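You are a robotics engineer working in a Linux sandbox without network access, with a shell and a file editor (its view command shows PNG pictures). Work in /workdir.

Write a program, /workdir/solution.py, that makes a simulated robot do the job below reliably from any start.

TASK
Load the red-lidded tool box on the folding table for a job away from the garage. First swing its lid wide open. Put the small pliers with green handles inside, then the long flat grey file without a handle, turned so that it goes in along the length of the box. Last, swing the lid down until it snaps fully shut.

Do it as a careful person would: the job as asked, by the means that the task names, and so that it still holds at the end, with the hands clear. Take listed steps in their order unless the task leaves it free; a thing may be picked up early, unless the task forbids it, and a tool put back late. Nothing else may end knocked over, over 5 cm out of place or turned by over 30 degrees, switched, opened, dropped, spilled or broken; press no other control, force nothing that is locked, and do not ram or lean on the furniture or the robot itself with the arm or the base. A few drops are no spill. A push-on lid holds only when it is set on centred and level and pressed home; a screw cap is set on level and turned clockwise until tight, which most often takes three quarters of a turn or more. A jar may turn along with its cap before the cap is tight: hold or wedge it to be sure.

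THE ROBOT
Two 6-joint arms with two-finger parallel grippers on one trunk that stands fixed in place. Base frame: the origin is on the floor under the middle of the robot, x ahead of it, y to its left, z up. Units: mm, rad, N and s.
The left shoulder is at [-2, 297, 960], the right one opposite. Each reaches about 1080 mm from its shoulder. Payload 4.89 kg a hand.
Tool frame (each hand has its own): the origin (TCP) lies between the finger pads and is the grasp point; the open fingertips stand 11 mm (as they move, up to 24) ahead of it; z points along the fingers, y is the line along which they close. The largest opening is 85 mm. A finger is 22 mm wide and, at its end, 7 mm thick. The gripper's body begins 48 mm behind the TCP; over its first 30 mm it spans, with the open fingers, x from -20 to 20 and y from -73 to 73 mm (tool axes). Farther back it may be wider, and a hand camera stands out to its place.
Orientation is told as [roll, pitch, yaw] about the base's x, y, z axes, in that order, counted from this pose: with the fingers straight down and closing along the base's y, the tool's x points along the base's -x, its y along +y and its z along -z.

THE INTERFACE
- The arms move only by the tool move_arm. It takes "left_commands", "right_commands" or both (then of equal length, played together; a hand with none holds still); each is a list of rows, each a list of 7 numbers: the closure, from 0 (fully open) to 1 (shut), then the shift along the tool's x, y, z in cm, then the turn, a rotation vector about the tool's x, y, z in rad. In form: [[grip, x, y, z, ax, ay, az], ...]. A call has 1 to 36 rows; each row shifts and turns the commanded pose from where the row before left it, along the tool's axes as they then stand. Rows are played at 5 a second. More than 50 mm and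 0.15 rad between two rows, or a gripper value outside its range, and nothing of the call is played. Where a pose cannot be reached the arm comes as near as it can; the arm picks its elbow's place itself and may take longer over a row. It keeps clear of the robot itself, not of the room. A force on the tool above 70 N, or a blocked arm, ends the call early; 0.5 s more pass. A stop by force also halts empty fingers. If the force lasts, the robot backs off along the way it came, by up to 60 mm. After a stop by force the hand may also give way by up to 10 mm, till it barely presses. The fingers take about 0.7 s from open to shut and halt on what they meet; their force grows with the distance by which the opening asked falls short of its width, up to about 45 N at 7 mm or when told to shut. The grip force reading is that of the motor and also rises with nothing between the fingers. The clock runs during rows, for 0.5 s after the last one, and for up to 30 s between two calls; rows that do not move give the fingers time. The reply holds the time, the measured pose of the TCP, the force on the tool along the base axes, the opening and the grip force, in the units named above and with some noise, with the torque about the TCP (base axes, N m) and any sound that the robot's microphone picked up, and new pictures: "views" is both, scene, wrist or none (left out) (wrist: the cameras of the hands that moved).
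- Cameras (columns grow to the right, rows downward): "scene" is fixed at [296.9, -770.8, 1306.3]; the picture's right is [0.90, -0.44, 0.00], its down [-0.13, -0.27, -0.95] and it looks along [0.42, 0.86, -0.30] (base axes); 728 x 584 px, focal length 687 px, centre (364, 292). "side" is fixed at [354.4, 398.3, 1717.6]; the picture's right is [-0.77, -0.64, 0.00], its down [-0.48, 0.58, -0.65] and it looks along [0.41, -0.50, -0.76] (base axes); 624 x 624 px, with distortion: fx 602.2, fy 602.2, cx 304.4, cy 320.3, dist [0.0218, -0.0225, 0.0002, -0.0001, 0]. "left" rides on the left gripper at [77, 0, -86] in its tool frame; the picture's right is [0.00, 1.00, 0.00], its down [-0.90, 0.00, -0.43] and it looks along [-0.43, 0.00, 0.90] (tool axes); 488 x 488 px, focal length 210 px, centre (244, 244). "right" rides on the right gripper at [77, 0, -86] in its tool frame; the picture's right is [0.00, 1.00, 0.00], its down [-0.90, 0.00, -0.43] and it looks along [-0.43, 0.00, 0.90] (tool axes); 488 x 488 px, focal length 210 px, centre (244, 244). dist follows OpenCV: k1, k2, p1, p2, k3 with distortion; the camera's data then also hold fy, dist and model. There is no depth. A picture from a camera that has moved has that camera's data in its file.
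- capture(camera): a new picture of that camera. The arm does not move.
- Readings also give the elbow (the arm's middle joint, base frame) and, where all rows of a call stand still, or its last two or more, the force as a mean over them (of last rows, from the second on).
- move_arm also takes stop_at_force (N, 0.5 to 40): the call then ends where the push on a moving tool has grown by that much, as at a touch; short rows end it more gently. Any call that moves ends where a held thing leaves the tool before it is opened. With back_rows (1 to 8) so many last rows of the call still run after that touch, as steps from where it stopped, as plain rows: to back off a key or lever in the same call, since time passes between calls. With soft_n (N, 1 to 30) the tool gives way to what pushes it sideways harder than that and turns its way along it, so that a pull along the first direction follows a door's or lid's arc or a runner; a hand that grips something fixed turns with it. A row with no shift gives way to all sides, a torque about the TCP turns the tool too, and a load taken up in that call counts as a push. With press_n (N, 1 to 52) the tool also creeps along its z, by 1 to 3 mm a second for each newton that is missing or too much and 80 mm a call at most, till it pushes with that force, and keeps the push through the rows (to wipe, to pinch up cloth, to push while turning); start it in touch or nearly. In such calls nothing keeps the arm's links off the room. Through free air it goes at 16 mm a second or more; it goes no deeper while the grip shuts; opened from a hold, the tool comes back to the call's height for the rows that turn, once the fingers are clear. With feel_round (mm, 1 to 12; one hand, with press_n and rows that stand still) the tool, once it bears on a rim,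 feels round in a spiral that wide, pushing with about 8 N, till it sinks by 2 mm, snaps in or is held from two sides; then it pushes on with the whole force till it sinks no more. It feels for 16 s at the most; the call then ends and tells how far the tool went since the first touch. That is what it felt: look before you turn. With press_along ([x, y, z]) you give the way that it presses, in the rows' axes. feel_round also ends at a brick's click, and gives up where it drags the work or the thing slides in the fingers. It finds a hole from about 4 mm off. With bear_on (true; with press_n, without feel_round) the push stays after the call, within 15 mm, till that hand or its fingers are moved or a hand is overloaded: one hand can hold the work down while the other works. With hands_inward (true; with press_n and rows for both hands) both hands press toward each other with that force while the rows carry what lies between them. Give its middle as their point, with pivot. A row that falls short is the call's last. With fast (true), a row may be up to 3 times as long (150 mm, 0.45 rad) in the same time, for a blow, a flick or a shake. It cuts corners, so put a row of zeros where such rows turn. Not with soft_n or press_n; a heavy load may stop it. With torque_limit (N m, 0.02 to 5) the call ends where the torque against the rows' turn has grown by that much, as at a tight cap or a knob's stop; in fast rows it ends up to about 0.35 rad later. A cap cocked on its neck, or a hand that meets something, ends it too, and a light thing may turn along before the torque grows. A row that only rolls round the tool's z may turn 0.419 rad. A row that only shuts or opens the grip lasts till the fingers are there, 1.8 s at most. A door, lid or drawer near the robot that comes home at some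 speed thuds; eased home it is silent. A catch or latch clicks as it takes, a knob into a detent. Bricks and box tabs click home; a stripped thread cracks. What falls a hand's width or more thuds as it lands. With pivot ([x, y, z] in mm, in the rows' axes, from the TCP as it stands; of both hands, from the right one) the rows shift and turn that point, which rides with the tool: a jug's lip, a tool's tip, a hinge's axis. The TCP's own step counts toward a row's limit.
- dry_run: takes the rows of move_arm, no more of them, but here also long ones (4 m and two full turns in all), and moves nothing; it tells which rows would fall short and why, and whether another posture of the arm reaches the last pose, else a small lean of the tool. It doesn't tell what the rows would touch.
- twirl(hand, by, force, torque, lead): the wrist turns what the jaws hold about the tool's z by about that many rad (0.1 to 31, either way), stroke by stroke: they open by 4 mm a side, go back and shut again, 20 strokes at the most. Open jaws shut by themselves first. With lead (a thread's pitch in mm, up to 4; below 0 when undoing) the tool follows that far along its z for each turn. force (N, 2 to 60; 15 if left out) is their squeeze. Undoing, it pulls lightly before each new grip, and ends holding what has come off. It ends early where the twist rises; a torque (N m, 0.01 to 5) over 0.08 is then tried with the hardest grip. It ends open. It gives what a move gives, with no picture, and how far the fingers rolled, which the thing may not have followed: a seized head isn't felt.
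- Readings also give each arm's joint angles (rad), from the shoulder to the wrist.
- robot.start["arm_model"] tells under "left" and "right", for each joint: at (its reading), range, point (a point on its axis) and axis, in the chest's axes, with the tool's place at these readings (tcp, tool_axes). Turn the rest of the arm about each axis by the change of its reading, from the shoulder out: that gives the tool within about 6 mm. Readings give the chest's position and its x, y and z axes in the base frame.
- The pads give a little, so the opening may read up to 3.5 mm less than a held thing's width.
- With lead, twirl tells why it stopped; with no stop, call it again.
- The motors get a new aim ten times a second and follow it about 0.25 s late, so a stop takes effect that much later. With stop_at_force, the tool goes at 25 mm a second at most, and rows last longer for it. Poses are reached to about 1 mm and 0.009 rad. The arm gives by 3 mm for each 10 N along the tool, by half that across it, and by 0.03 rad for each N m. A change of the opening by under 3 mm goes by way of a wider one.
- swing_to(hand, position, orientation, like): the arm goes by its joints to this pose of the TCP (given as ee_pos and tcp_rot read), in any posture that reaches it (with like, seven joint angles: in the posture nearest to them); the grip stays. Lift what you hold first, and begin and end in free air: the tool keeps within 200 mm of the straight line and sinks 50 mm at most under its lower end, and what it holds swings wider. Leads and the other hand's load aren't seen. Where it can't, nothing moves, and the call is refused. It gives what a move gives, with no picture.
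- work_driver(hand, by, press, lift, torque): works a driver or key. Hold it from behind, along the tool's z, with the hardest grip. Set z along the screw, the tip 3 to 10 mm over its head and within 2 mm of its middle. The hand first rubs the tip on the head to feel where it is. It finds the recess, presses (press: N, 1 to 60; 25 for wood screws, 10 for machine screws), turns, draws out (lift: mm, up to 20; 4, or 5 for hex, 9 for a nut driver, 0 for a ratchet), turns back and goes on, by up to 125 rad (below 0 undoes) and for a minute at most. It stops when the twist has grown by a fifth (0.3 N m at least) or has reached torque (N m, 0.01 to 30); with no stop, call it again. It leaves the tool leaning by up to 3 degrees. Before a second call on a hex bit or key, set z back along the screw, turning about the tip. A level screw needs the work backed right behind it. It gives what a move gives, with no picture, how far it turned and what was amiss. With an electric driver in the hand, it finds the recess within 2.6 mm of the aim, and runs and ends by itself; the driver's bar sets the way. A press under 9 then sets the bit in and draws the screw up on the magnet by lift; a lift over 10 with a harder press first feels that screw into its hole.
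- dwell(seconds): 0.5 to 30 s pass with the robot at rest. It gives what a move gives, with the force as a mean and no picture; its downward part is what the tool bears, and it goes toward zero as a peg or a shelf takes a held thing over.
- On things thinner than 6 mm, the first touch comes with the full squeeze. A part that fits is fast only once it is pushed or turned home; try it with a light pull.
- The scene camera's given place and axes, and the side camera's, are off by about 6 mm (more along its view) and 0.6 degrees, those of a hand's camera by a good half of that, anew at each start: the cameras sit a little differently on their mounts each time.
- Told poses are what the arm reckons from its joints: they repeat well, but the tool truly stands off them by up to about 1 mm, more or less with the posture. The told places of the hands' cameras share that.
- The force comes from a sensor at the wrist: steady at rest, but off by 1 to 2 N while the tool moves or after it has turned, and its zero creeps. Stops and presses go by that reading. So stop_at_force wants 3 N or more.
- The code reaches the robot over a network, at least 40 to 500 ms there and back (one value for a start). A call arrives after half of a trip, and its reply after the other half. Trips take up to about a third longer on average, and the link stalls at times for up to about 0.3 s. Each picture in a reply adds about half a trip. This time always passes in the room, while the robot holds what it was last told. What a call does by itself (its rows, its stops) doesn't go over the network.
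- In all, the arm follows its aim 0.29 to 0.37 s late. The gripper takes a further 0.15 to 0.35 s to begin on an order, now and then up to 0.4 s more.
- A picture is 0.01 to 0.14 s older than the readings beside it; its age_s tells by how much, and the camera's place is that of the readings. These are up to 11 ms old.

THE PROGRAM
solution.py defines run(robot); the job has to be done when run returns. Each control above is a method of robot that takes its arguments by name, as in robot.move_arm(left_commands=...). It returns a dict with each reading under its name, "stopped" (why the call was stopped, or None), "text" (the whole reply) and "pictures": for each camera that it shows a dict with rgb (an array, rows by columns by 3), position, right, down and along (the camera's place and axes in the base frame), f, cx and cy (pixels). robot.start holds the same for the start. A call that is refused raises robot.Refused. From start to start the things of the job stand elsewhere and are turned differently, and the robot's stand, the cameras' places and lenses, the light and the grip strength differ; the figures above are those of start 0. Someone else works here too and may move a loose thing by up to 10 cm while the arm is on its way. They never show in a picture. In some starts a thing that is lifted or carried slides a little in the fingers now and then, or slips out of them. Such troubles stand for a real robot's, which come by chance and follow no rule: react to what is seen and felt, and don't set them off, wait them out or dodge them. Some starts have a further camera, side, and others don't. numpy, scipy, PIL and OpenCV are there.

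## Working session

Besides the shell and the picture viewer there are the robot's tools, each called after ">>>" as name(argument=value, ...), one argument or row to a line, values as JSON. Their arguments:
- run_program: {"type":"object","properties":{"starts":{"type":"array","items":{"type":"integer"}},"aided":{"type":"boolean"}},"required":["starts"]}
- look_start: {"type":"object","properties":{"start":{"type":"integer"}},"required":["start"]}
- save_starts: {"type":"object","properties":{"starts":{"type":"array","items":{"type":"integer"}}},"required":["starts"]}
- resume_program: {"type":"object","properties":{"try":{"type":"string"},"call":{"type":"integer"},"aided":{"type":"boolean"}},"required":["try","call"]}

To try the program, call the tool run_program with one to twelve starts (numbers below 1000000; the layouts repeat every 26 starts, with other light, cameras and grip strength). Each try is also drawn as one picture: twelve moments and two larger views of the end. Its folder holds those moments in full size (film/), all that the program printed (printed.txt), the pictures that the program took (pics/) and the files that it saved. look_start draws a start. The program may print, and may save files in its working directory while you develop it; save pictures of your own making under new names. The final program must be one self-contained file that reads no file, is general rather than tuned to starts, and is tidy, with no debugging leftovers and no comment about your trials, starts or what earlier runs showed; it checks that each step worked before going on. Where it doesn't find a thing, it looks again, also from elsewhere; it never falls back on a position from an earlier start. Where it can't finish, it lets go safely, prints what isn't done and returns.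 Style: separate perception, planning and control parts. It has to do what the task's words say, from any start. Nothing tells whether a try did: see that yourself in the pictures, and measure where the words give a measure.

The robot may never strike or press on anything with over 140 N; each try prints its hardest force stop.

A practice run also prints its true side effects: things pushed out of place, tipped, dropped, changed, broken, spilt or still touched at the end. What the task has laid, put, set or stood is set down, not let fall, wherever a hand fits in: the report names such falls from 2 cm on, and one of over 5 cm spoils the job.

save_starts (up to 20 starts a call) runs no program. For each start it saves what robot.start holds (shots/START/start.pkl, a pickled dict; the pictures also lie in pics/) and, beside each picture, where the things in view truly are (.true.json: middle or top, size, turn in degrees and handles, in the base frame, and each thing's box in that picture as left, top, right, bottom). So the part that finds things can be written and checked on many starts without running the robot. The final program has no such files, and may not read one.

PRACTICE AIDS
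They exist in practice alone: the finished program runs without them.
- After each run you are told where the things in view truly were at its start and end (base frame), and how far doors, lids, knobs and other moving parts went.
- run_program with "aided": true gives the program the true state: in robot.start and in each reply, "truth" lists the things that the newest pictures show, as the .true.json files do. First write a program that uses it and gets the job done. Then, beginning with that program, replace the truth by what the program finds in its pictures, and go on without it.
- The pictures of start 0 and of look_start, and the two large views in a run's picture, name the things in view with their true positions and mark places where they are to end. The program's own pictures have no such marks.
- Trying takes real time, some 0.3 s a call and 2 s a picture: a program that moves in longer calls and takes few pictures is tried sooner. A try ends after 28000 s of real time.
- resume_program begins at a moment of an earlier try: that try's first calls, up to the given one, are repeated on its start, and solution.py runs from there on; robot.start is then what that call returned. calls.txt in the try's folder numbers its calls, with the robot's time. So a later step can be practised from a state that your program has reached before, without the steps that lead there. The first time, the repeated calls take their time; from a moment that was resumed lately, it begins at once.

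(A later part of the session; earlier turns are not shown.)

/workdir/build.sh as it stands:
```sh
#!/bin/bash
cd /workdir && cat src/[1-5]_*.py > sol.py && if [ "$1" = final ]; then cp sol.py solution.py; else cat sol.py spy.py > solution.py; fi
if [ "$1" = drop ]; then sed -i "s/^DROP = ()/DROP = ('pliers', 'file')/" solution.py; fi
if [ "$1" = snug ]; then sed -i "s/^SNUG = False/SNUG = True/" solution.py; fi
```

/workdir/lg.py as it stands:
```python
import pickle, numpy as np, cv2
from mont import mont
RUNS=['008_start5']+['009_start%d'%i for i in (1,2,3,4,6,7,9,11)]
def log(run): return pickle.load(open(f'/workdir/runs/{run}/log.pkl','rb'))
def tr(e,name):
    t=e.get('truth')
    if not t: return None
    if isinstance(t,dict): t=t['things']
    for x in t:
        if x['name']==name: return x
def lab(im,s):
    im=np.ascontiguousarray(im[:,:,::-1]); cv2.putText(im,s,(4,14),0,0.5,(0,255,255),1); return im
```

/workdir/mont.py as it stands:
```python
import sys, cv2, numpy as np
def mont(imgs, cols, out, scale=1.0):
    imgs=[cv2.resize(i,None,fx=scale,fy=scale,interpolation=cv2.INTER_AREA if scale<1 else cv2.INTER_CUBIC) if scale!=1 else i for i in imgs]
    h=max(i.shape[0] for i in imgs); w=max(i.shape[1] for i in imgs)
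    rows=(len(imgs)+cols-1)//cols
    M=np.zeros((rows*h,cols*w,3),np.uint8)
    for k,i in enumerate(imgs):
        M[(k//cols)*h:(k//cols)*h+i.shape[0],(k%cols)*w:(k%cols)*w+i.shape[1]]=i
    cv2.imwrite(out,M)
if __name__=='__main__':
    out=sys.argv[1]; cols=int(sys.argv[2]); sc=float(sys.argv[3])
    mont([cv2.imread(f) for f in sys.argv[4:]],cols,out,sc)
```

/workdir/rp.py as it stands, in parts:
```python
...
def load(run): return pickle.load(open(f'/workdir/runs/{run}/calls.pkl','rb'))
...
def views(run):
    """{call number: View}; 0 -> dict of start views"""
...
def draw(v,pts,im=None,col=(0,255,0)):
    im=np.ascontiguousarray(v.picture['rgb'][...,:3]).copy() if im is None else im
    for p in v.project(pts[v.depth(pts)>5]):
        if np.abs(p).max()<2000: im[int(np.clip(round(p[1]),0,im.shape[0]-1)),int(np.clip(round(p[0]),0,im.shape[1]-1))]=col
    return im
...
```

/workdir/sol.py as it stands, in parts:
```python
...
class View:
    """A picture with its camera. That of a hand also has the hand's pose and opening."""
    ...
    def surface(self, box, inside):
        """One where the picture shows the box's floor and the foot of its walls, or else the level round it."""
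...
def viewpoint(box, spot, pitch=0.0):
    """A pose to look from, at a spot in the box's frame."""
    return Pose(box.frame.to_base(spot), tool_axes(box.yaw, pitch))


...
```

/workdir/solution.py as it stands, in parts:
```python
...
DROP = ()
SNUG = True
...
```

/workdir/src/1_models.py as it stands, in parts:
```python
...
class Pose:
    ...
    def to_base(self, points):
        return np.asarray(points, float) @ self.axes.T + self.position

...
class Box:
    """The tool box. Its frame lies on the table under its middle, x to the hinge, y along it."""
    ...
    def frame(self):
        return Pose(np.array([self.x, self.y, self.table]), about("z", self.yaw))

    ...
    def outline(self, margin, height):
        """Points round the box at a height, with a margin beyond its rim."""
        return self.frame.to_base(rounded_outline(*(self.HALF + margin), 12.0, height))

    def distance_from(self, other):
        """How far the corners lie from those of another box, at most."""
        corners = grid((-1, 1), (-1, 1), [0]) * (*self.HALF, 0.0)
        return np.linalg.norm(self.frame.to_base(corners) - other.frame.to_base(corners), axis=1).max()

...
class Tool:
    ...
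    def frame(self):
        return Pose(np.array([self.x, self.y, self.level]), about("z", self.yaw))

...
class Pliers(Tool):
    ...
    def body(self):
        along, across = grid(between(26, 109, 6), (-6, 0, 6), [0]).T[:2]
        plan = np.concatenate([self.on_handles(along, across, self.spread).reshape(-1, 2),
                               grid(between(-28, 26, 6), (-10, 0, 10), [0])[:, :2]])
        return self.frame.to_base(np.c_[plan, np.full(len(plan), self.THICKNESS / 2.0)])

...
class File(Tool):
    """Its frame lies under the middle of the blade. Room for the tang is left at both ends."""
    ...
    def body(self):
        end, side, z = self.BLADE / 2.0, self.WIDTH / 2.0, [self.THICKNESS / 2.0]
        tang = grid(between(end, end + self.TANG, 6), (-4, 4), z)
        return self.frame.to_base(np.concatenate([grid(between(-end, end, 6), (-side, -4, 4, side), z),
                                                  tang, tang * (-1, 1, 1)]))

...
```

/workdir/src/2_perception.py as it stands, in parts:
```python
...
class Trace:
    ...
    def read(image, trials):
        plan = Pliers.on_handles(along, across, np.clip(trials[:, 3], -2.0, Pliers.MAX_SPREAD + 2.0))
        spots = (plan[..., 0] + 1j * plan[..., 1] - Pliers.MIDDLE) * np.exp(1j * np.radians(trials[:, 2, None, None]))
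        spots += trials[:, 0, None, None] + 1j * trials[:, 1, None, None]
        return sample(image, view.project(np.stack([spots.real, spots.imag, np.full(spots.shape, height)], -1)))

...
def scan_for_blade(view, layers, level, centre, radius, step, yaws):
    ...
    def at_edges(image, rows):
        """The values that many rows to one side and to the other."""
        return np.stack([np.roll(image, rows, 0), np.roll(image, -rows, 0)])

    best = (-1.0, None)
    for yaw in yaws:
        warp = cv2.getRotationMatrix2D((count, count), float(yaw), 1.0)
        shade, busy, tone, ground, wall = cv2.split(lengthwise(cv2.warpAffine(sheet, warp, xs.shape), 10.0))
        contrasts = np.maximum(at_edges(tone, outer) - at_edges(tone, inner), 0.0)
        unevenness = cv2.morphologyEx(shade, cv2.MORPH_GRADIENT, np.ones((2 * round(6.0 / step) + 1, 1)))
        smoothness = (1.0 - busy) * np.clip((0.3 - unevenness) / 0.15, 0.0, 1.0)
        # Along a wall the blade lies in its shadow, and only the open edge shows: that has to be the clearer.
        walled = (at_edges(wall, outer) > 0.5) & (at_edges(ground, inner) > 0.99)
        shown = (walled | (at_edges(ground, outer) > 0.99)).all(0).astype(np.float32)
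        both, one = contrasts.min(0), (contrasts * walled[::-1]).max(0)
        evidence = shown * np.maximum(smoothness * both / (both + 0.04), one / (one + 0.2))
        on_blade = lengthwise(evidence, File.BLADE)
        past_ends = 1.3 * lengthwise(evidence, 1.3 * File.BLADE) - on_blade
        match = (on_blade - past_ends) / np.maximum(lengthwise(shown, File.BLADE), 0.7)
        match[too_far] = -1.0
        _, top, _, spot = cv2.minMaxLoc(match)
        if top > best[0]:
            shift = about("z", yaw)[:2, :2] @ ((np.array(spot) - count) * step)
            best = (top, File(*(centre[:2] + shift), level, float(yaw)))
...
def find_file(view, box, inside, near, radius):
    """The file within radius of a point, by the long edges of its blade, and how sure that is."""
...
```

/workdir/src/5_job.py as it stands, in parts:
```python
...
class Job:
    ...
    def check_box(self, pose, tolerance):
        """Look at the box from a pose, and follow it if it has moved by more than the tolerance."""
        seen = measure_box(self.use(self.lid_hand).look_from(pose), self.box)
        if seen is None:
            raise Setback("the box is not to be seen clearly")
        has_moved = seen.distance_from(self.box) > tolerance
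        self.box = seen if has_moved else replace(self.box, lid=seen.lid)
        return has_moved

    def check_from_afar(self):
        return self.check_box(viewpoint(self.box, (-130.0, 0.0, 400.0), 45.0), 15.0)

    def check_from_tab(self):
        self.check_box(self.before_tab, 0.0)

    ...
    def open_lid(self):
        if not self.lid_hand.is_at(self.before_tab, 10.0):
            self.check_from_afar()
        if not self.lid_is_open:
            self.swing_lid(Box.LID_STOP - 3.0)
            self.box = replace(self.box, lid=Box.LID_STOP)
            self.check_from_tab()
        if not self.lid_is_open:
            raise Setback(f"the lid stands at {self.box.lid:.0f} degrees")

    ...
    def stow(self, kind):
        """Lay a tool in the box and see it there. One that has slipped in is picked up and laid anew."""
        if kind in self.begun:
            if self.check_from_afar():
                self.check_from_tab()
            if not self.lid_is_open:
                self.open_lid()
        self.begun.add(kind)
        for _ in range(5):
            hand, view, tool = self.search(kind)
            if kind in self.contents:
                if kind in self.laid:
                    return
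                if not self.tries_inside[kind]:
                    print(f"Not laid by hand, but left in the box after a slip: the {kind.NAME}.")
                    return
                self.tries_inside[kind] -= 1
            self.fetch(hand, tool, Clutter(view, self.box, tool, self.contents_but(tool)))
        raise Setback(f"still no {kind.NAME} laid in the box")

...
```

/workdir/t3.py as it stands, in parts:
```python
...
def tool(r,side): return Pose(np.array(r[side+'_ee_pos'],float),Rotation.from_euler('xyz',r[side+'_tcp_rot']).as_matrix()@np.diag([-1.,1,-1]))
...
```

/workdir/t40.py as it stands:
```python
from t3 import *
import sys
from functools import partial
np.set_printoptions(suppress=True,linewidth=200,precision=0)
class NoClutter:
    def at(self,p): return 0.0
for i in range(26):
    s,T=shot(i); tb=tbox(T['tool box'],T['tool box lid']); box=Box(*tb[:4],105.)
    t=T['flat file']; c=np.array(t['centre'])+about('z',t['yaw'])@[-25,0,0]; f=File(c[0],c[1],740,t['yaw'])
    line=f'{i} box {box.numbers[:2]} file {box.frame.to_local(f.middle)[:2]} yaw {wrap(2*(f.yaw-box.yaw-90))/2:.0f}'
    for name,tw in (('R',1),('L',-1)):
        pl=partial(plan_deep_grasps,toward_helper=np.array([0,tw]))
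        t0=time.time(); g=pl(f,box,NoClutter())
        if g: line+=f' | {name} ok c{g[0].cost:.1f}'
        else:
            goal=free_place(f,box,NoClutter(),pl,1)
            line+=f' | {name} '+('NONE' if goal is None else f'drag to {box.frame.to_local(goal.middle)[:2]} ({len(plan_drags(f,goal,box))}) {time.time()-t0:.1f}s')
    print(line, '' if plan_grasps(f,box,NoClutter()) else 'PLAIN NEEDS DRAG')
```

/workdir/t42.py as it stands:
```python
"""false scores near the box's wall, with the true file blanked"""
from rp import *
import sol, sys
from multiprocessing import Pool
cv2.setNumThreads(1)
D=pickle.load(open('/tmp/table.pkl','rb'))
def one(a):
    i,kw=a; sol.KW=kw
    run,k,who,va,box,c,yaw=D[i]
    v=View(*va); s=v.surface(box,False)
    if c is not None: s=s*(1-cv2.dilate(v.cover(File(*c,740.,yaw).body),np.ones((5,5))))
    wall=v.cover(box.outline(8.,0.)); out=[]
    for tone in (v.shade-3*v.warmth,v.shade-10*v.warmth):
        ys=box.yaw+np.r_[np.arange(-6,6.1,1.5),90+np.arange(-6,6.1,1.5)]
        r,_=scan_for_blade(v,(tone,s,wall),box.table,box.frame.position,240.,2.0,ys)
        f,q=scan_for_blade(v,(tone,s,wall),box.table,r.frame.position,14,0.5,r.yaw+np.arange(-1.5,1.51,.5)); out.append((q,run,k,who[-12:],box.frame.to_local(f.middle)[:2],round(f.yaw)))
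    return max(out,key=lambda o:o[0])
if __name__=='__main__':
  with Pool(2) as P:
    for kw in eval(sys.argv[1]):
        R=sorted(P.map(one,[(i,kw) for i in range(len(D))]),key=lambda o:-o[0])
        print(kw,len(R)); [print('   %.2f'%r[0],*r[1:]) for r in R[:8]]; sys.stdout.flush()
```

```bash
cd /workdir; grep -n '^SNUG' solution.py; for s in 55 77 53 62; do echo == $s; awk '/SEE file/{f=1} f' runs/025_start$s/log.txt | grep -E 'SEE file|BOX|drag_clear/(touch|drag)|would fall|carry t' | cut -c1-190 | head -34 ; done
```

```text
1549:SNUG = True
== 55
   SEE file in=False q=0.88/0.57 (array([587.3, -14.2]), 100) err [ 0.7 -0.9] 0.7
   BOX [774.6 -53.  739.6  -0.1  -0. ] err [-0.2 -0.5 -0.4 -0.1 -0. ] tab [-0.2 -0.4 -0.5] | old [ 0.2 -1.1 -0.4  0.1] tab [ 0.2 -1.2 -0.4]
   BOX [776.2 -52.7 739.6  -0.3 105. ] err [ 0.9  0.8 -0.4 -0.3  0. ] tab [ 0.9 -0.  -0.4] | old [-0.7  0.5 -0.4 -0.1] tab [-0.7  0.2 -0.4]
30 stow/fetch/fetch/transfer/carry t=71.0 l n=3 p=[652.8, 233.7, 783.5] F=[0.2, -0.5, -1.5] o=12.4  
31 stow/fetch/fetch/transfer/carry t=75.7 l n=19 p=[793.0, 22.2, 923.5] F=[0.5, 0.0, -1.5] o=12.4  
   SEE file in=False q=0.89/0.57 (array([588. , -15.1]), 99) err [ 1.7 -0.4] 0.3
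47 stow/fetch/drag_clear/touch t=120.7 r n=8 p=[581.8, -14.5, 764.5] F=[-0.3, -0.2, -0.7] o=50.3 stopped in row 8 (right hand): the force on the tool changed by as much as was asked; the  
48 stow/fetch/drag_clear/drag t=125.6 r n=20 p=[652.6, -13.6, 763.8] F=[-8.9, 0.1, 5.4] o=51.7  
   SEE file in=False q=0.35/0.57 (array([ 629.1, -105.2]), 109) err [ 29.  -42.8] 19.6
   SEE file in=False q=0.36/0.57 (array([699.1, 189.3]), 107) err [-266.7   22. ] 18.1
   SEE file in=False q=0.33/0.57 (array([595.5, -46.6]), 56) err [-29.1 -77.4] -33.2
   SEE file in=False q=0.30/0.57 (array([600.9, -45.6]), 55) err [-30.1 -72.1] -34.1
   SEE file in=False q=0.54/0.57 (array([577.4, 404.6]), 91) err [-479.8 -103.4] 1.9
   SEE file in=False q=0.33/0.57 (array([576.4,  18. ]), 57) err [-93.3 -97.7] -32.0
   BOX [784.3 -52.8 739.6  -1.2 105. ] err [ 1.6  0.7 -0.4 -0.2  0. ] tab [ 1.6  0.3 -0.4] | old [-6.6  0.8 -0.4  0.7] tab [-6.5  2.9 -0.4]
   SEE file in=False q=0.41/0.57 (array([ 602. , -119.8]), 76) err [ 44.  -69.6] -13.1
   SEE file in=False q=0.37/0.57 (array([583.8,  86.6]), 86) err [-162.   -91.4] -3.2
   SEE file in=False q=0.35/0.57 (array([671. , 282.1]), 94) err [-359.    -7.7] 4.9
   SEE file in=False q=0.34/0.57 (array([599.6, -40.2]), 53) err [-35.5 -73.4] -36.5
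   SEE file in=False q=0.47/0.57 (array([579.1, 406.6]), 90) err [-481.9 -101.8] 1.3
   SEE file in=False q=0.34/0.57 (array([577.5,  17.9]), 58) err [-93.2 -96.6] -31.4
   BOX [784.8 -52.8 739.6  -1.2 105. ] err [ 2.   0.7 -0.4 -0.2  0. ] tab [ 2.   0.2 -0.4] | old [-6.6  0.8 -0.4  0.7] tab [-6.5  2.9 -0.4]
   SEE file in=False q=0.40/0.57 (array([ 628.5, -104.4]), 109) err [ 28.1 -43.5] 19.9
   SEE file in=False q=0.40/0.57 (array([582.9, 177.9]), 94) err [-253.3  -94. ] 4.9
   SEE file in=False q=0.30/0.57 (array([597. , -47.6]), 56) err [-28.1 -75.9] -32.9
   SEE file in=False q=0.31/0.57 (array([601.8, -39.8]), 54) err [-35.9 -71.3] -34.7
   SEE file in=False q=0.48/0.57 (array([578.5, 405.1]), 91) err [-480.4 -102.3] 1.6
   SEE file in=False q=0.34/0.57 (array([614. ,  95.4]), 73) err [-171.3  -61.4] -15.8
   BOX [785.1 -52.6 739.6  -1.1 105. ] err [ 2.4  0.9 -0.4 -0.1  0. ] tab [ 2.4  0.5 -0.4] | old [-6.6  0.8 -0.4  0.7] tab [-6.5  2.9 -0.4]
   SEE file in=False q=0.37/0.57 (array([ 603.4, -119.8]), 76) err [ 44.  -68.3] -13.4
   SEE file in=False q=0.36/0.57 (array([572.1, 244.4]), 98) err [-319.6 -105.9] 9.4
   SEE file in=False q=0.29/0.57 (array([597.9, -43.4]), 55) err [-32.3 -75.1] -33.8
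   SEE file in=False q=0.32/0.57 (array([ 838.3, -266.2]), 176) err [186.3 169.1] 87.1
   SEE file in=False q=0.47/0.57 (array([577.7, 404.2]), 90) err [-479.5 -103.1] 1.3
== 77
   SEE file in=False q=0.89/0.57 (array([592.5,  94.2]), 84) err [-1.1 -1.8] -0.7
   BOX [774.5 -51.8 740.4   0.   -0.1] err [-0.2  0.7  0.4  0.  -0.1] tab [-0.3  0.7 -0. ] | old [-0.5  0.8  0.4 -0. ] tab [-0.5  0.8  0.4]
   BOX [776.8 -50.8 740.4  -0.2 105. ] err [-0.4  0.7  0.4 -0.2  0. ] tab [-0.4  0.2  0.4] | old [-2.7 -0.3  0.4  0. ] tab [-2.7 -0.2  0.4]
30 stow/fetch/fetch/transfer/carry t=69.3 l n=4 p=[651.9, 232.5, 784.1] F=[-0.4, 0.0, -2.1] o=12.4  
31 stow/fetch/fetch/transfer/carry t=73.8 l n=19 p=[791.3, 23.9, 925.1] F=[-0.4, 0.2, -1.1] o=12.4  
   SEE file in=False q=0.89/0.57 (array([591.9,  92.7]), 86) err [ 0.4 -2.2] 0.6
46 stow/fetch/drag_clear/touch t=115.8 r n=8 p=[589.3, 162.6, 769.2] F=[0.9, -0.3, 0.7] o=50.4 stopped in row 8 (right hand): the force on the tool changed by as much as was asked; the  
47 stow/fetch/drag_clear/drag t=120.1 r n=18 p=[654.4, 162.4, 769.0] F=[-3.4, 0.0, 8.1] o=50.9  
   SEE file in=False q=0.79/0.57 (array([656.1,  95. ]), 79) err [-3.  -2.8] -0.7
55 stow/fetch/drag_clear/touch t=142.4 r n=8 p=[661.9, 164.7, 769.4] F=[0.8, -0.6, 1.2] o=50.4 stopped in row 8 (right hand): the force on the tool changed by as much as was asked; the  
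56 stow/fetch/drag_clear/drag t=144.7 r n=8 p=[655.6, 163.4, 768.9] F=[2.4, -0.3, 6.8] o=50.4  
   SEE file in=False q=0.78/0.57 (array([657.6,  93.7]), 81) err [-1.6 -2.6] -0.2
64 stow/fetch/fetch/drag_clear/touch t=167.2 r n=8 p=[646.9, 81.0, 769.4] F=[0.6, 0.0, 0.9] o=50.4 stopped in row 8 (right hand): the force on the tool changed by as much as was asked; the  
65 stow/fetch/fetch/drag_clear/drag t=172.0 r n=20 p=[574.7, 78.6, 764.7] F=[3.7, -0.1, 5.0] o=50.4  
   SEE file in=False q=0.91/0.57 (array([599.1,  95.6]), 96) err [-1.9 -1.1] 0.1
73 stow/fetch/fetch/drag_clear/touch t=192.5 r n=8 p=[605.7, 96.9, 768.1] F=[0.9, 0.8, 0.0] o=50.4 stopped in row 7 (right hand): the force on the tool changed by as much as was asked; the  
74 stow/fetch/fetch/drag_clear/drag t=194.3 r n=5 p=[593.5, 95.3, 767.9] F=[3.9, 0.3, 6.8] o=50.4  
   SEE file in=False q=0.90/0.57 (array([587.1,  95.2]), 91) err [-2.3 -1.5] 0.0
   SEE file in=False q=0.90/0.4 (array([587.6,  94.7]), 91) err [-1.8 -0.9] 0.3
99 stow/fetch/fetch/transfer/carry t=252.4 r n=4 p=[587.2, 90.6, 784.8] F=[0.2, 0.2, -2.3] o=24.4  
100 stow/fetch/fetch/transfer/carry t=256.5 r n=17 p=[757.2, -52.4, 923.5] F=[-0.8, -0.2, -2.8] o=24.4  
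   BOX [778.3 -49.7 740.4  -0.5 105. ] err [ 1.   1.8  0.4 -0.5  0. ] tab [1.  0.5 0.4] | old [-0.4  0.7  0.4 -0.2] tab [-0.4  0.2  0.4]
   SEE file in=True q=0.79/0.57 (array([757.9, -50.8]), 90) err [-1.2  0.9] 0.4
   BOX [778.6 -50.5 740.4  -0.4 105. ] err [ 1.4  1.   0.4 -0.4  0. ] tab [ 1.3 -0.1  0.4] | old [-0.4  0.7  0.4 -0.2] tab [-0.4  0.2  0.4]
   BOX [777.4 -49.7 740.4  -0.3 105. ] err [ 0.2  1.8  0.4 -0.3  0. ] tab [0.2 0.8 0.4] | old [-0.4  0.7  0.4 -0.2] tab [-0.4  0.2  0.4]
   BOX [776.2 -48.9 740.4  -0.5  -0. ] err [-0.   1.6  0.4  0.5 -0. ] tab [-0.   0.6  0.2] | old [1.2 0.8 0.4 0.7] tab [ 1.2 -0.4  0.4]
== 53
   SEE file in=False q=0.87/0.57 (array([597.9,  68.1]), 90) err [-1.1  1.9] 0.0
   BOX [ 774.3 -102.1  740.6    0.1   -0. ] err [-0.5  0.4  0.6  0.1 -0. ] tab [-0.5  0.2  0.5] | old [-0.2  0.7  0.6  0. ] tab [-0.2  0.6  0.6]
   BOX [ 777.3 -102.1  740.6   -0.1  105. ] err [ 1.1 -0.1  0.6 -0.1  0. ] tab [ 1.1 -0.3  0.6] | old [-2.  -0.1  0.6  0.1] tab [-2.   0.4  0.6]
30 stow/fetch/fetch/transfer/carry t=76.9 l n=3 p=[652.3, 184.4, 784.7] F=[-0.2, -0.4, -1.9] o=12.4  
31 stow/fetch/fetch/transfer/carry t=81.7 l n=19 p=[793.4, -27.7, 925.2] F=[-0.1, -1.4, -0.8] o=12.4  
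   SEE file in=False q=0.90/0.57 (array([597. ,  68.5]), 89) err [-1.5  1. ] -1.0
47 stow/fetch/drag_clear/touch t=127.6 r n=8 p=[598.3, 138.4, 768.2] F=[1.3, 0.7, 1.3] o=50.3 stopped in row 8 (right hand): the force on the tool changed by as much as was asked; the  
48 stow/fetch/drag_clear/drag t=132.2 r n=18 p=[662.0, 139.2, 768.1] F=[-1.1, -0.3, 9.4] o=50.3  
   SEE file in=False q=0.79/0.57 (array([660.6,  69.5]), 88) err [-1.5  0.2] -0.6
56 stow/fetch/fetch/drag_clear/touch t=156.1 r n=8 p=[652.6, 69.7, 768.0] F=[-0.3, -0.9, 0.9] o=50.3 stopped in row 7 (right hand): the force on the tool changed by as much as was asked; the
57 stow/fetch/fetch/drag_clear/drag t=161.1 r n=20 p=[577.9, 68.9, 768.0] F=[2.6, 1.0, 8.5] o=50.3  
   SEE file in=False q=0.91/0.57 (array([588.2,  68.5]), 89) err [-0.5 -0.3] -0.3
   SEE file in=False q=0.85/0.4 (array([588.2,  69. ]), 88) err [-1.  -0.3] -0.9
   BOX [ 778.4 -100.8  740.6   -0.4  105. ] err [ 2.2  1.2  0.6 -0.4  0. ] tab [ 2.2 -0.1  0.6] | old [ 1.1 -0.1  0.6 -0.1] tab [ 1.1 -0.3  0.6]
   SEE file in=False q=0.90/0.57 (array([589.7,  69.5]), 89) err [-1.5  0.8] 0.7
   SEE file in=False q=0.89/0.4 (array([589.2,  70. ]), 87) err [-2.   0.3] -1.1
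105 stow/fetch/fetch/transfer/carry t=280.8 r n=4 p=[590.1, 64.8, 784.5] F=[-0.3, 0.3, -1.2] o=24.5  
106 stow/fetch/fetch/transfer/carry t=285.1 r n=17 p=[761.5, -104.1, 923.3] F=[0.4, 0.8, -1.2] o=24.5  
   SEE file in=True q=0.78/0.57 (array([ 761.3, -103.1]), 90) err [-0.9  0.3] -0.4
   BOX [ 778.5 -101.   740.6   -0.5  105. ] err [ 2.3  1.   0.6 -0.5  0. ] tab [ 2.3 -0.3  0.6] | old [ 1.1 -0.1  0.6 -0.1] tab [ 1.1 -0.3  0.6]
   BOX [ 777.6 -101.6  740.6   -0.1  105. ] err [ 1.3  0.4  0.6 -0.1  0. ] tab [1.3 0.  0.6] | old [ 1.1 -0.1  0.6 -0.1] tab [ 1.1 -0.3  0.6]
   BOX [ 776.7 -100.5  740.6    0.1   -0. ] err [-0.   0.5  0.6  0.1 -0. ] tab [-0.   0.2  0.4] | old [ 0.8 -0.6  0.6 -0.1] tab [ 0.8 -0.3  0.6]
== 62
   SEE file in=False q=0.90/0.57 (array([644.5,  38.1]), 86) err [-0.3  0.7] 0.4
   BOX [ 824.6 -102.9  739.6    0.1   -0. ] err [-0.1 -0.4 -0.4  0.1 -0. ] tab [-0.1 -0.5 -0.5] | old [ 0.  -0.5 -0.4 -0. ] tab [ 0.  -0.5 -0.4]
   BOX [ 827.8 -102.   739.6   -0.1  105. ] err [ 1.6  1.  -0.4 -0.1  0. ] tab [ 1.6  0.5 -0.4] | old [-1.6  0.1 -0.4  0.1] tab [-1.6  0.3 -0.4]
30 stow/fetch/fetch/transfer/carry t=69.5 l n=4 p=[703.0, 183.5, 783.5] F=[0.3, 0.2, -3.1] o=12.5  
31 stow/fetch/fetch/transfer/carry t=74.1 l n=19 p=[843.1, -25.9, 923.3] F=[-0.2, 0.7, -3.6] o=12.5  
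   SEE file in=False q=0.90/0.57 (array([643.5,  38.7]), 87) err [-0.7 -0.3] 0.6
46 stow/fetch/drag_clear/touch t=116.5 r n=8 p=[641.9, 109.2, 763.1] F=[0.0, 0.0, 0.4] o=50.5 stopped in row 8 (right hand): the force on the tool changed by as much as was asked; the  
47 stow/fetch/drag_clear/drag t=120.8 r n=18 p=[704.0, 108.8, 763.1] F=[-9.4, -0.1, 9.1] o=51.2  
   SEE file in=False q=0.61/0.57 (array([696.1, -20.6]), 76) err [ 2.  -0.9] 1.1
55 stow/fetch/drag_clear/touch t=141.9 r n=8 p=[681.9, -47.8, 768.1] F=[1.2, 0.3, 0.8] o=50.5 stopped in row 8 (right hand): the force on the tool changed by as much as was asked; the  
56 stow/fetch/drag_clear/drag t=144.7 r n=10 p=[704.9, -49.4, 767.7] F=[-3.4, 1.9, 8.6] o=50.8  
   SEE file in=False q=0.76/0.57 (array([708.8, -60.2]), 84) err [41.5 -2.8] -1.1
64 stow/fetch/fetch/drag_clear/touch t=165.9 r n=8 p=[701.5, -59.7, 767.6] F=[0.2, -1.0, 1.7] o=50.5 stopped in row 8 (right hand): the force on the tool changed by as much as was asked; the
65 stow/fetch/fetch/drag_clear/drag t=170.4 r n=19 p=[630.8, -60.5, 767.8] F=[2.9, 1.2, 7.2] o=50.5  
   SEE file in=False q=0.89/0.57 (array([641.4, -19.5]), 90) err [0.5 0.4] -0.1
   SEE file in=False q=0.92/0.4 (array([640.4, -18.5]), 90) err [-0.5 -0.6] -0.1
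90 stow/fetch/fetch/transfer/carry t=227.1 r n=4 p=[641.6, -23.4, 783.3] F=[-0.5, -0.7, -1.3] o=24.4  
91 stow/fetch/fetch/transfer/carry t=230.8 r n=15 p=[811.5, -105.0, 922.5] F=[-0.4, -0.1, -0.9] o=24.4  
   SEE file in=True q=0.82/0.57 (array([ 812.9, -102.5]), 91) err [0.5 0.9] 0.8
   BOX [ 833.  -103.7  739.6   -1.5  105. ] err [ 3.7  0.3 -0.4 -0.5  0. ] tab [ 3.7 -1.2 -0.4] | old [-1.4  2.  -0.4  0.9] tab [-1.4  4.5 -0.4]
   BOX [ 831.2 -102.2  739.6   -1.5  105. ] err [ 1.9  1.8 -0.4 -0.5  0. ] tab [ 1.9  0.5 -0.4] | old [-1.4  2.  -0.4  0.9] tab [-1.4  4.5 -0.4]
   BOX [ 829.5 -101.6  739.6   -1.6    0. ] err [-0.3  0.9 -0.4  0.4  0. ] tab [-0.3  0.2 -0.3] | old [ 1.4  0.3 -0.4  0.5] tab [ 1.4 -0.7 -0.4]
```

```bash
cd /workdir && python - <<'E'
def sub(f,a,b,n=1):
    s=open(f).read(); assert s.count(a)==n,(f,a,s.count(a)); open(f,'w').write(s.replace(a,b))
sub('src/2_perception.py','walled = (at_edges(wall, outer) > 0.5) & (at_edges(ground, inner) > 0.99)','walled = (at_edges(wall, outer) > 0.5) & (ground > 0.99)')
sub('src/5_job.py','''            if self.check_from_afar():
                self.check_from_tab()
''','''            self.check_from_afar()
            self.check_from_tab()
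''')
sub('src/5_job.py','''        has_moved = seen.distance_from(self.box) > tolerance
        self.box = seen if has_moved else replace(self.box, lid=seen.lid)
        return has_moved
''','''        self.box = seen if seen.distance_from(self.box) > tolerance else replace(self.box, lid=seen.lid)
''')
sub('src/5_job.py','        return self.check_box(viewpoint(self.box, (-130.0','        self.check_box(viewpoint(self.box, (-130.0')
E
./build.sh; python - <<'E'
from rp import *
V=views('025_start55'); ks=[k for k in V if k and k>48 and 'search' in V[k].who][:4]
for box in (Box(776.2,-52.7,739.6,-.3,105.),Box(784.3,-52.8,739.6,-1.2,105.),Box(790,-52.8,739.6,-1.2,105.)):
    for k in ks:
        f,q=find_file(V[k],box,False,V[k].tool.position,300.); print(box.x,k,f'{q:.2f}',f.middle,round(f.yaw,1))
E
python t42.py '[0]'; python t41.py 1
```

```text
776.2 52 0.77 [ 671.  -153.6  741.6] 90.0
776.2 55 0.79 [ 670.1 -144.3  741.6] 89.4
776.2 58 0.79 [ 668.8 -139.1  741.6] 88.8
776.2 61 0.79 [ 670.1 -143.8  741.6] 88.8
784.3 52 0.77 [670.6 -77.9 741.6] 90.0
784.3 55 0.78 [670.9 -75.7 741.6] 89.7
784.3 58 0.79 [670.4 -77.1 741.6] 88.8
784.3 61 0.79 [671.5 -78.2 741.6] 88.5
790 52 0.77 [670.6 -76.9 741.6] 90.0
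790 55 0.78 [670.9 -75.7 741.6] 89.7
790 58 0.79 [670.4 -76.1 741.6] 88.8
790 61 0.79 [671.5 -78.2 741.6] 88.5
0 145
   0.76 011_start31 59 ke/come_down [-101.4  -31. ] 89
   0.76 014_start57 110 ransfer/take [-101.5  -27. ] 90
   0.75 014_start55 47 ransfer/take [-101.    75.5] 89
   0.75 019_start72 47 ake/aim_anew [-102.5   63.5] 89
   0.74 014_start58 56 ransfer/take [-100.5  -23. ] 90
   0.74 016_start46 85 ake/aim_anew [-103.3   67.5] 89
   0.74 014_start57 128 ransfer/take [-102.  -43.] 90
   0.73 014_start62 47 ransfer/take [-103.3   53. ] 88
158 True 0.79 [713.2  14.  742. ] 89.1 [-113.8  118.     2. ] 7.5s
162 True 0.82 [713.4  14.5 742. ] 88.8 [-113.6  118.5    2. ] 6.8s
165 True 0.84 [713.   12.3 742. ] 89.1 [-114.   116.3    2. ] 6.3s
169 True 0.72 [713.4   9.6 742. ] 89.4 [-113.6  113.6    2. ] 6.8s
```

```bash
cd /workdir && python - <<'E'
from rp import *
D=pickle.load(open('/tmp/table.pkl','rb')); ims=[]
for want,xy in ((('011_start31',59),(-101.4,-31)),(('014_start55',47),(-101,75.5)),(('019_start72',47),(-102.5,63.5)),(('014_start62',47),(-103.3,53))):
    run,k,who,va,box,c,yaw=next(d for d in D if d[:2]==want); v=View(*va)
    p=box.frame.to_base([*xy,0]); f=File(p[0],p[1],740,89)
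    im=draw(v,f.body[:136]); im=draw(v,box.outline(-8,0),im,(255,0,0)); s=v.surface(box,False)
    im[s<.5]=im[s<.5]*[1,1,1]+np.array([0,0,40])*(im[s<.5].max(1,keepdims=True)<210)
    ims.append(im[...,::-1])
cv2.imwrite('v/a.png',cv2.resize(np.vstack([np.hstack(ims[:2]),np.hstack(ims[2:])]),None,fx=1.3,fy=1.3))
E
```

```text
(no output)
```

View /workdir/v/a.png

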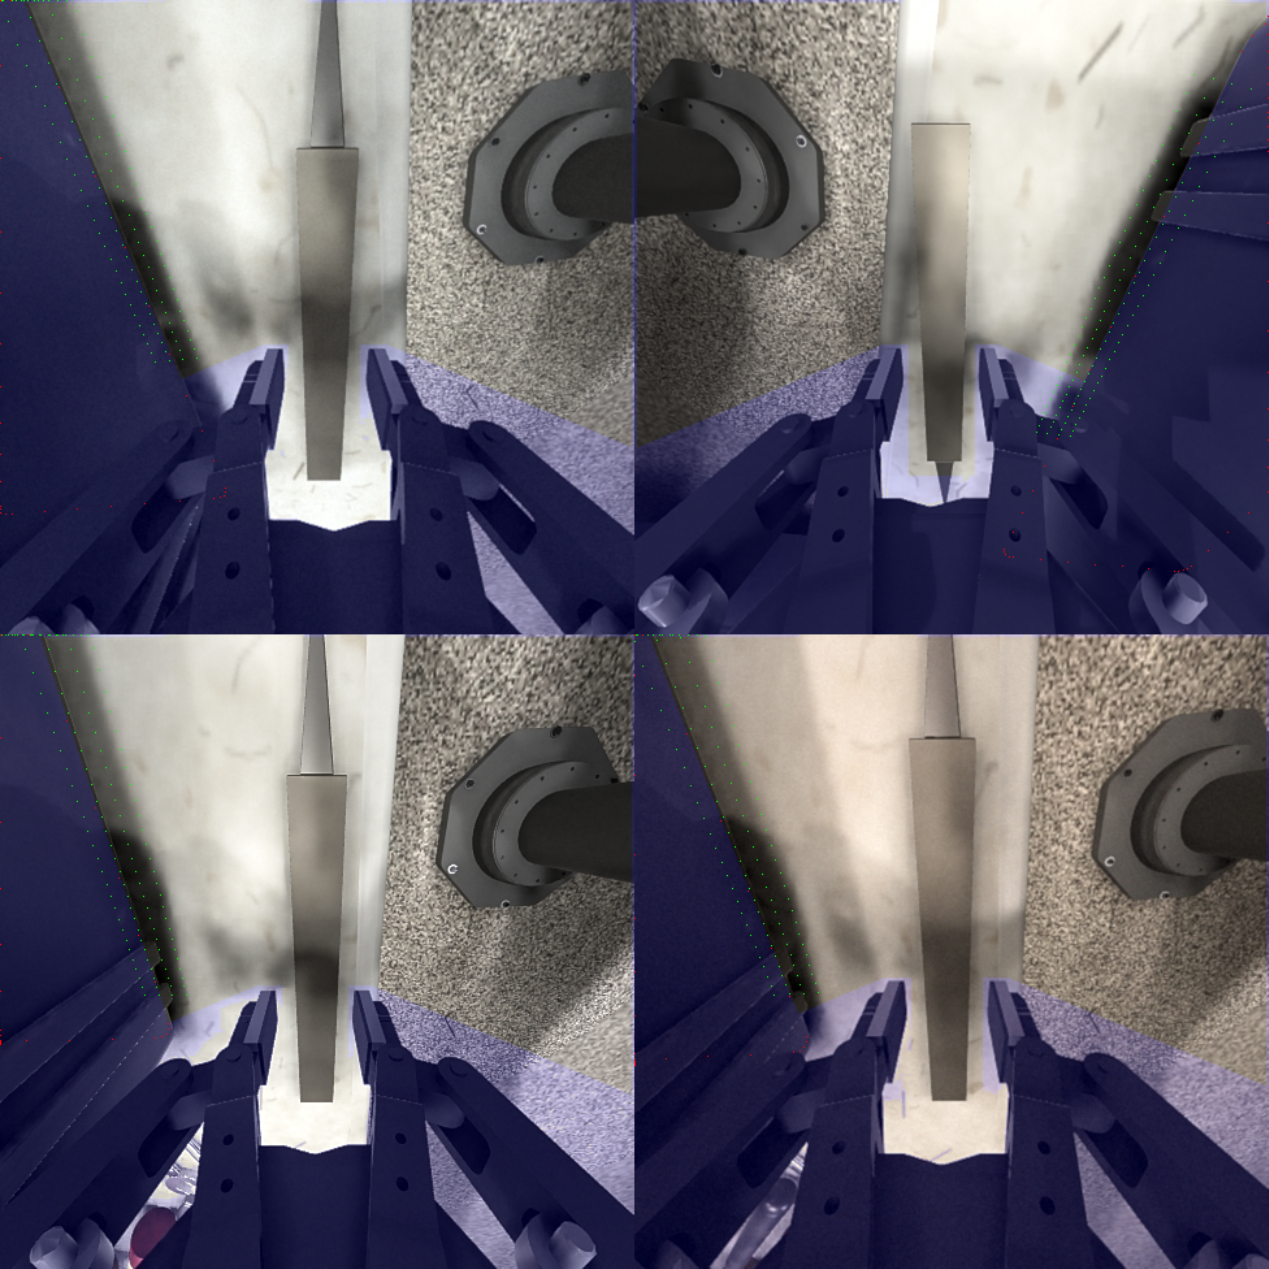

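```bash
cd /workdir && sed -i 's/walled = (at_edges(wall, outer) > 0.5) & (ground > 0.99)/walled = (at_edges(wall, outer) > 0.5) \& (at_edges(ground, inner) > 0.99)/' src/2_perception.py && ./build.sh && grep -n 'walled =' sol.py && python - <<'E'
from rp import *
V=views('025_start55'); ks=[k for k in V if k and k>48 and 'search' in V[k].who][:4]
for box in (Box(782,-53.5,739.6,-1,105.),Box(784.3,-52.8,739.6,-1.2,105.),Box(788,-52.8,739.6,-1.2,105.)):
    for k in ks:
        f,q=find_file(V[k],box,False,V[k].tool.position,300.); print(box.x,k,f'{q:.2f}',f.middle,round(f.yaw,1))
E
sed -i 's/    run,k,who,va,box,c,yaw=D\[i\]/    run,k,who,va,box,c,yaw=D[i]; box=replace(box,x=box.x+kw)/' t42.py; python t42.py '[0,4]'
```

```text
737:        walled = (at_edges(wall, outer) > 0.5) & (at_edges(ground, inner) > 0.99)
782 52 0.75 [670.7 -77.5 741.6] 89.9
782 55 0.79 [670.2 -77.  741.6] 88.7
782 58 0.59 [668.7 -76.7 741.6] 88.1
782 61 0.59 [670.8 -77.6 741.6] 89.3
784.3 52 0.79 [671.1 -77.4 741.6] 90.3
784.3 55 0.83 [671.3 -75.2 741.6] 90.0
784.3 58 0.82 [670.9 -76.6 741.6] 90.3
784.3 61 0.83 [672.5 -77.8 741.6] 87.9
788 52 0.77 [670.6 -76.9 741.6] 90.0
788 55 0.78 [670.9 -75.7 741.6] 89.7
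788 58 0.79 [670.4 -77.1 741.6] 88.8
788 61 0.79 [671.5 -78.2 741.6] 88.5
0 145
   0.51 014_start52 75 ch/look_from [-200.1  144.1] 87
   0.50 014_start62 3 ox/look_from [-181.9  -33.4] 94
   0.47 011_start33 46 ch/look_from [ -0.6 211.1] 6
   0.45 011_start37 45 ch/look_from [-160.2  -23.9] 82
   0.45 011_start31 3 ox/look_from [-111.5  -77.5] 90
   0.45 012_start34 58 ch/look_from [ 60.  208.2] -4
   0.44 012_start43 69 ch/look_from [-191.8    9.5] 89
   0.43 019_start67 41 ch/look_from [-176.6  175.5] 91
4 145
   0.61 014_start59 42 ch/look_from [-111.4   87.5] 91
   0.59 014_start62 47 ransfer/take [-111.    45.5] 90
   0.57 015_start49 3 ox/look_from [-111.5  -51.5] 89
   0.56 011_start33 3 ox/look_from [-110.5   56.6] 91
   0.56 016_start46 85 ake/aim_anew [-110.5   58.5] 90
   0.56 019_start72 47 ake/aim_anew [-110.5   61.1] 90
   0.55 012_start49 3 ox/look_from [-112.1    1.5] 87
   0.51 011_start31 3 ox/look_from [-111.1  -79.6] 88
```

```bash
cd /workdir && sed -i 's/one + 0.2)/one + 0.25)/' src/2_perception.py && ./build.sh final && python t41.py 1 && awk 'length>120{print FILENAME": "FNR}' solution.py; python -m pyflakes solution.py 2>&1 | head; python - <<'E'
import re,ast
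s=open('solution.py').read()
t=ast.parse(s)
names=set()
for n in ast.walk(t):
    if isinstance(n,(ast.FunctionDef,ast.ClassDef)): names.add(n.name)
    if isinstance(n,ast.Assign):
        for g in n.targets:
            for x in ast.walk(g):
                if isinstance(x,ast.Name): names.add(x.id)
                if isinstance(x,ast.Attribute): names.add(x.attr)
print('used once:',[n for n in sorted(names) if len(re.findall(r'\b'+n+r'\b',s))<2])
print(len(s.split('\n')), 'lines;', re.findall(r'open\(|pickle|truth|SNUG|DROP|KW',s))
E
sed -n '/^def scan_for_blade/,/^def slide_to_ends/p;/^def find_file/,/^# Each finder/p' solution.py; python t40.py | grep -c NONE
```

```text
158 True 0.76 [713.2  14.  742. ] 89.1 [-113.8  118.     2. ] 7.4s
162 True 0.79 [713.4  14.  742. ] 88.8 [-113.6  118.     2. ] 6.6s
165 True 0.82 [713.   11.8 742. ] 89.1 [-114.   115.8    2. ] 6.8s
169 True 0.75 [713.5   9.6 742. ] 88.5 [-113.5  113.6    2. ] 11.5s
python3.13: No module named pyflakes
used once: []
1544 lines; ['open(']
def scan_for_blade(view, layers, level, centre, radius, step, yaws):
    """The best match of a smooth strip of the blade's size that is lower in tone than its ground."""
    count = int((radius + 0.6 * File.BLADE) / step)
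    offsets = step * np.arange(-count, count + 1)
    xs, ys = np.meshgrid(centre[0] + offsets, centre[1] + offsets)
    pixels = view.project(np.stack([xs, ys, np.full(xs.shape, level + File.THICKNESS)], -1))
    sheet = np.dstack([sample(image, pixels) for image in (view.shade, view.is_busy, *layers)])
    too_far = np.hypot(*np.meshgrid(offsets, offsets)) > radius
    inner, outer = round((File.WIDTH / 2.0 - 2.2) / step), round((File.WIDTH / 2.0 + 1.8) / step)

    def lengthwise(image, length):
        """The mean along the rows over that length."""
        return cv2.blur(image, (2 * round(length / 2.0 / step) + 1, 1), borderType=cv2.BORDER_CONSTANT)

    def at_edges(image, rows):
        """The values that many rows to one side and to the other."""
        return np.stack([np.roll(image, rows, 0), np.roll(image, -rows, 0)])

    best = (-1.0, None)
    for yaw in yaws:
        warp = cv2.getRotationMatrix2D((count, count), float(yaw), 1.0)
        shade, busy, tone, ground, wall = cv2.split(lengthwise(cv2.warpAffine(sheet, warp, xs.shape), 10.0))
        contrasts = np.maximum(at_edges(tone, outer) - at_edges(tone, inner), 0.0)
        unevenness = cv2.morphologyEx(shade, cv2.MORPH_GRADIENT, np.ones((2 * round(6.0 / step) + 1, 1)))
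        smoothness = (1.0 - busy) * np.clip((0.3 - unevenness) / 0.15, 0.0, 1.0)
        # Along a wall the blade lies in its shadow, and only the open edge shows: that has to be the clearer.
        walled = (at_edges(wall, outer) > 0.5) & (at_edges(ground, inner) > 0.99)
        shown = (walled | (at_edges(ground, outer) > 0.99)).all(0).astype(np.float32)
        both, one = contrasts.min(0), (contrasts * walled[::-1]).max(0)
        evidence = shown * np.maximum(smoothness * both / (both + 0.04), one / (one + 0.25))
        on_blade = lengthwise(evidence, File.BLADE)
        past_ends = 1.3 * lengthwise(evidence, 1.3 * File.BLADE) - on_blade
        match = (on_blade - past_ends) / np.maximum(lengthwise(shown, File.BLADE), 0.7)
        match[too_far] = -1.0
        _, top, _, spot = cv2.minMaxLoc(match)
        if top > best[0]:
            shift = about("z", yaw)[:2, :2] @ ((np.array(spot) - count) * step)
            best = (top, File(*(centre[:2] + shift), level, float(yaw)))
    return best[::-1]


def slide_to_ends(view, surface, file):
def find_file(view, box, inside, near, radius):
    """The file within radius of a point, by the long edges of its blade, and how sure that is."""
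    level = box.table + (box.FLOOR if inside else 0.0)
    surface = view.surface(box, inside) * (cv2.dilate(view.is_teal, np.ones((5, 5))) < 0.8)
    # The blade is warmer in colour than its ground.
    if inside:  # It is lighter than the floor if it lies flat, and darker if it leans.
        tones, wall = (-view.shade - 1.5 * view.warmth, view.shade), np.zeros_like(surface)
    else:  # It is darker than the table, except in the shade by the box.
        tones = (view.shade - 3.0 * view.warmth, view.shade - 10.0 * view.warmth)
        wall = view.cover(box.outline(8.0, 0.0))
    slant = 42.0 if inside else 90.0  # It is longer than the box is wide.
    found = []
    for tone in tones:
        yaws = box.yaw + 90.0 + np.arange(-slant, slant, 1.5)
        rough, _ = scan_for_blade(view, (tone, surface, wall), level, near, radius, 2.0, yaws)
        yaws = rough.yaw + np.arange(-1.5, 1.51, 0.3)
        found.append(scan_for_blade(view, (tone, surface, wall), level, rough.frame.position, 14.0, 0.5, yaws))
    file, sureness = max(found, key=lambda result: result[1])
    return slide_to_ends(view, surface, file), sureness


# Each finder with the sureness that counts. One sleeve is enough for pliers: they may stand on edge.
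0
```

```bash
cd /workdir && rm -rf src_v26 && cp -r src src_v26 && cmp sol.py solution.py && md5sum solution.py
```

```text
388535cf2b8fa46922bdf0b2e15f0bff  solution.py
```

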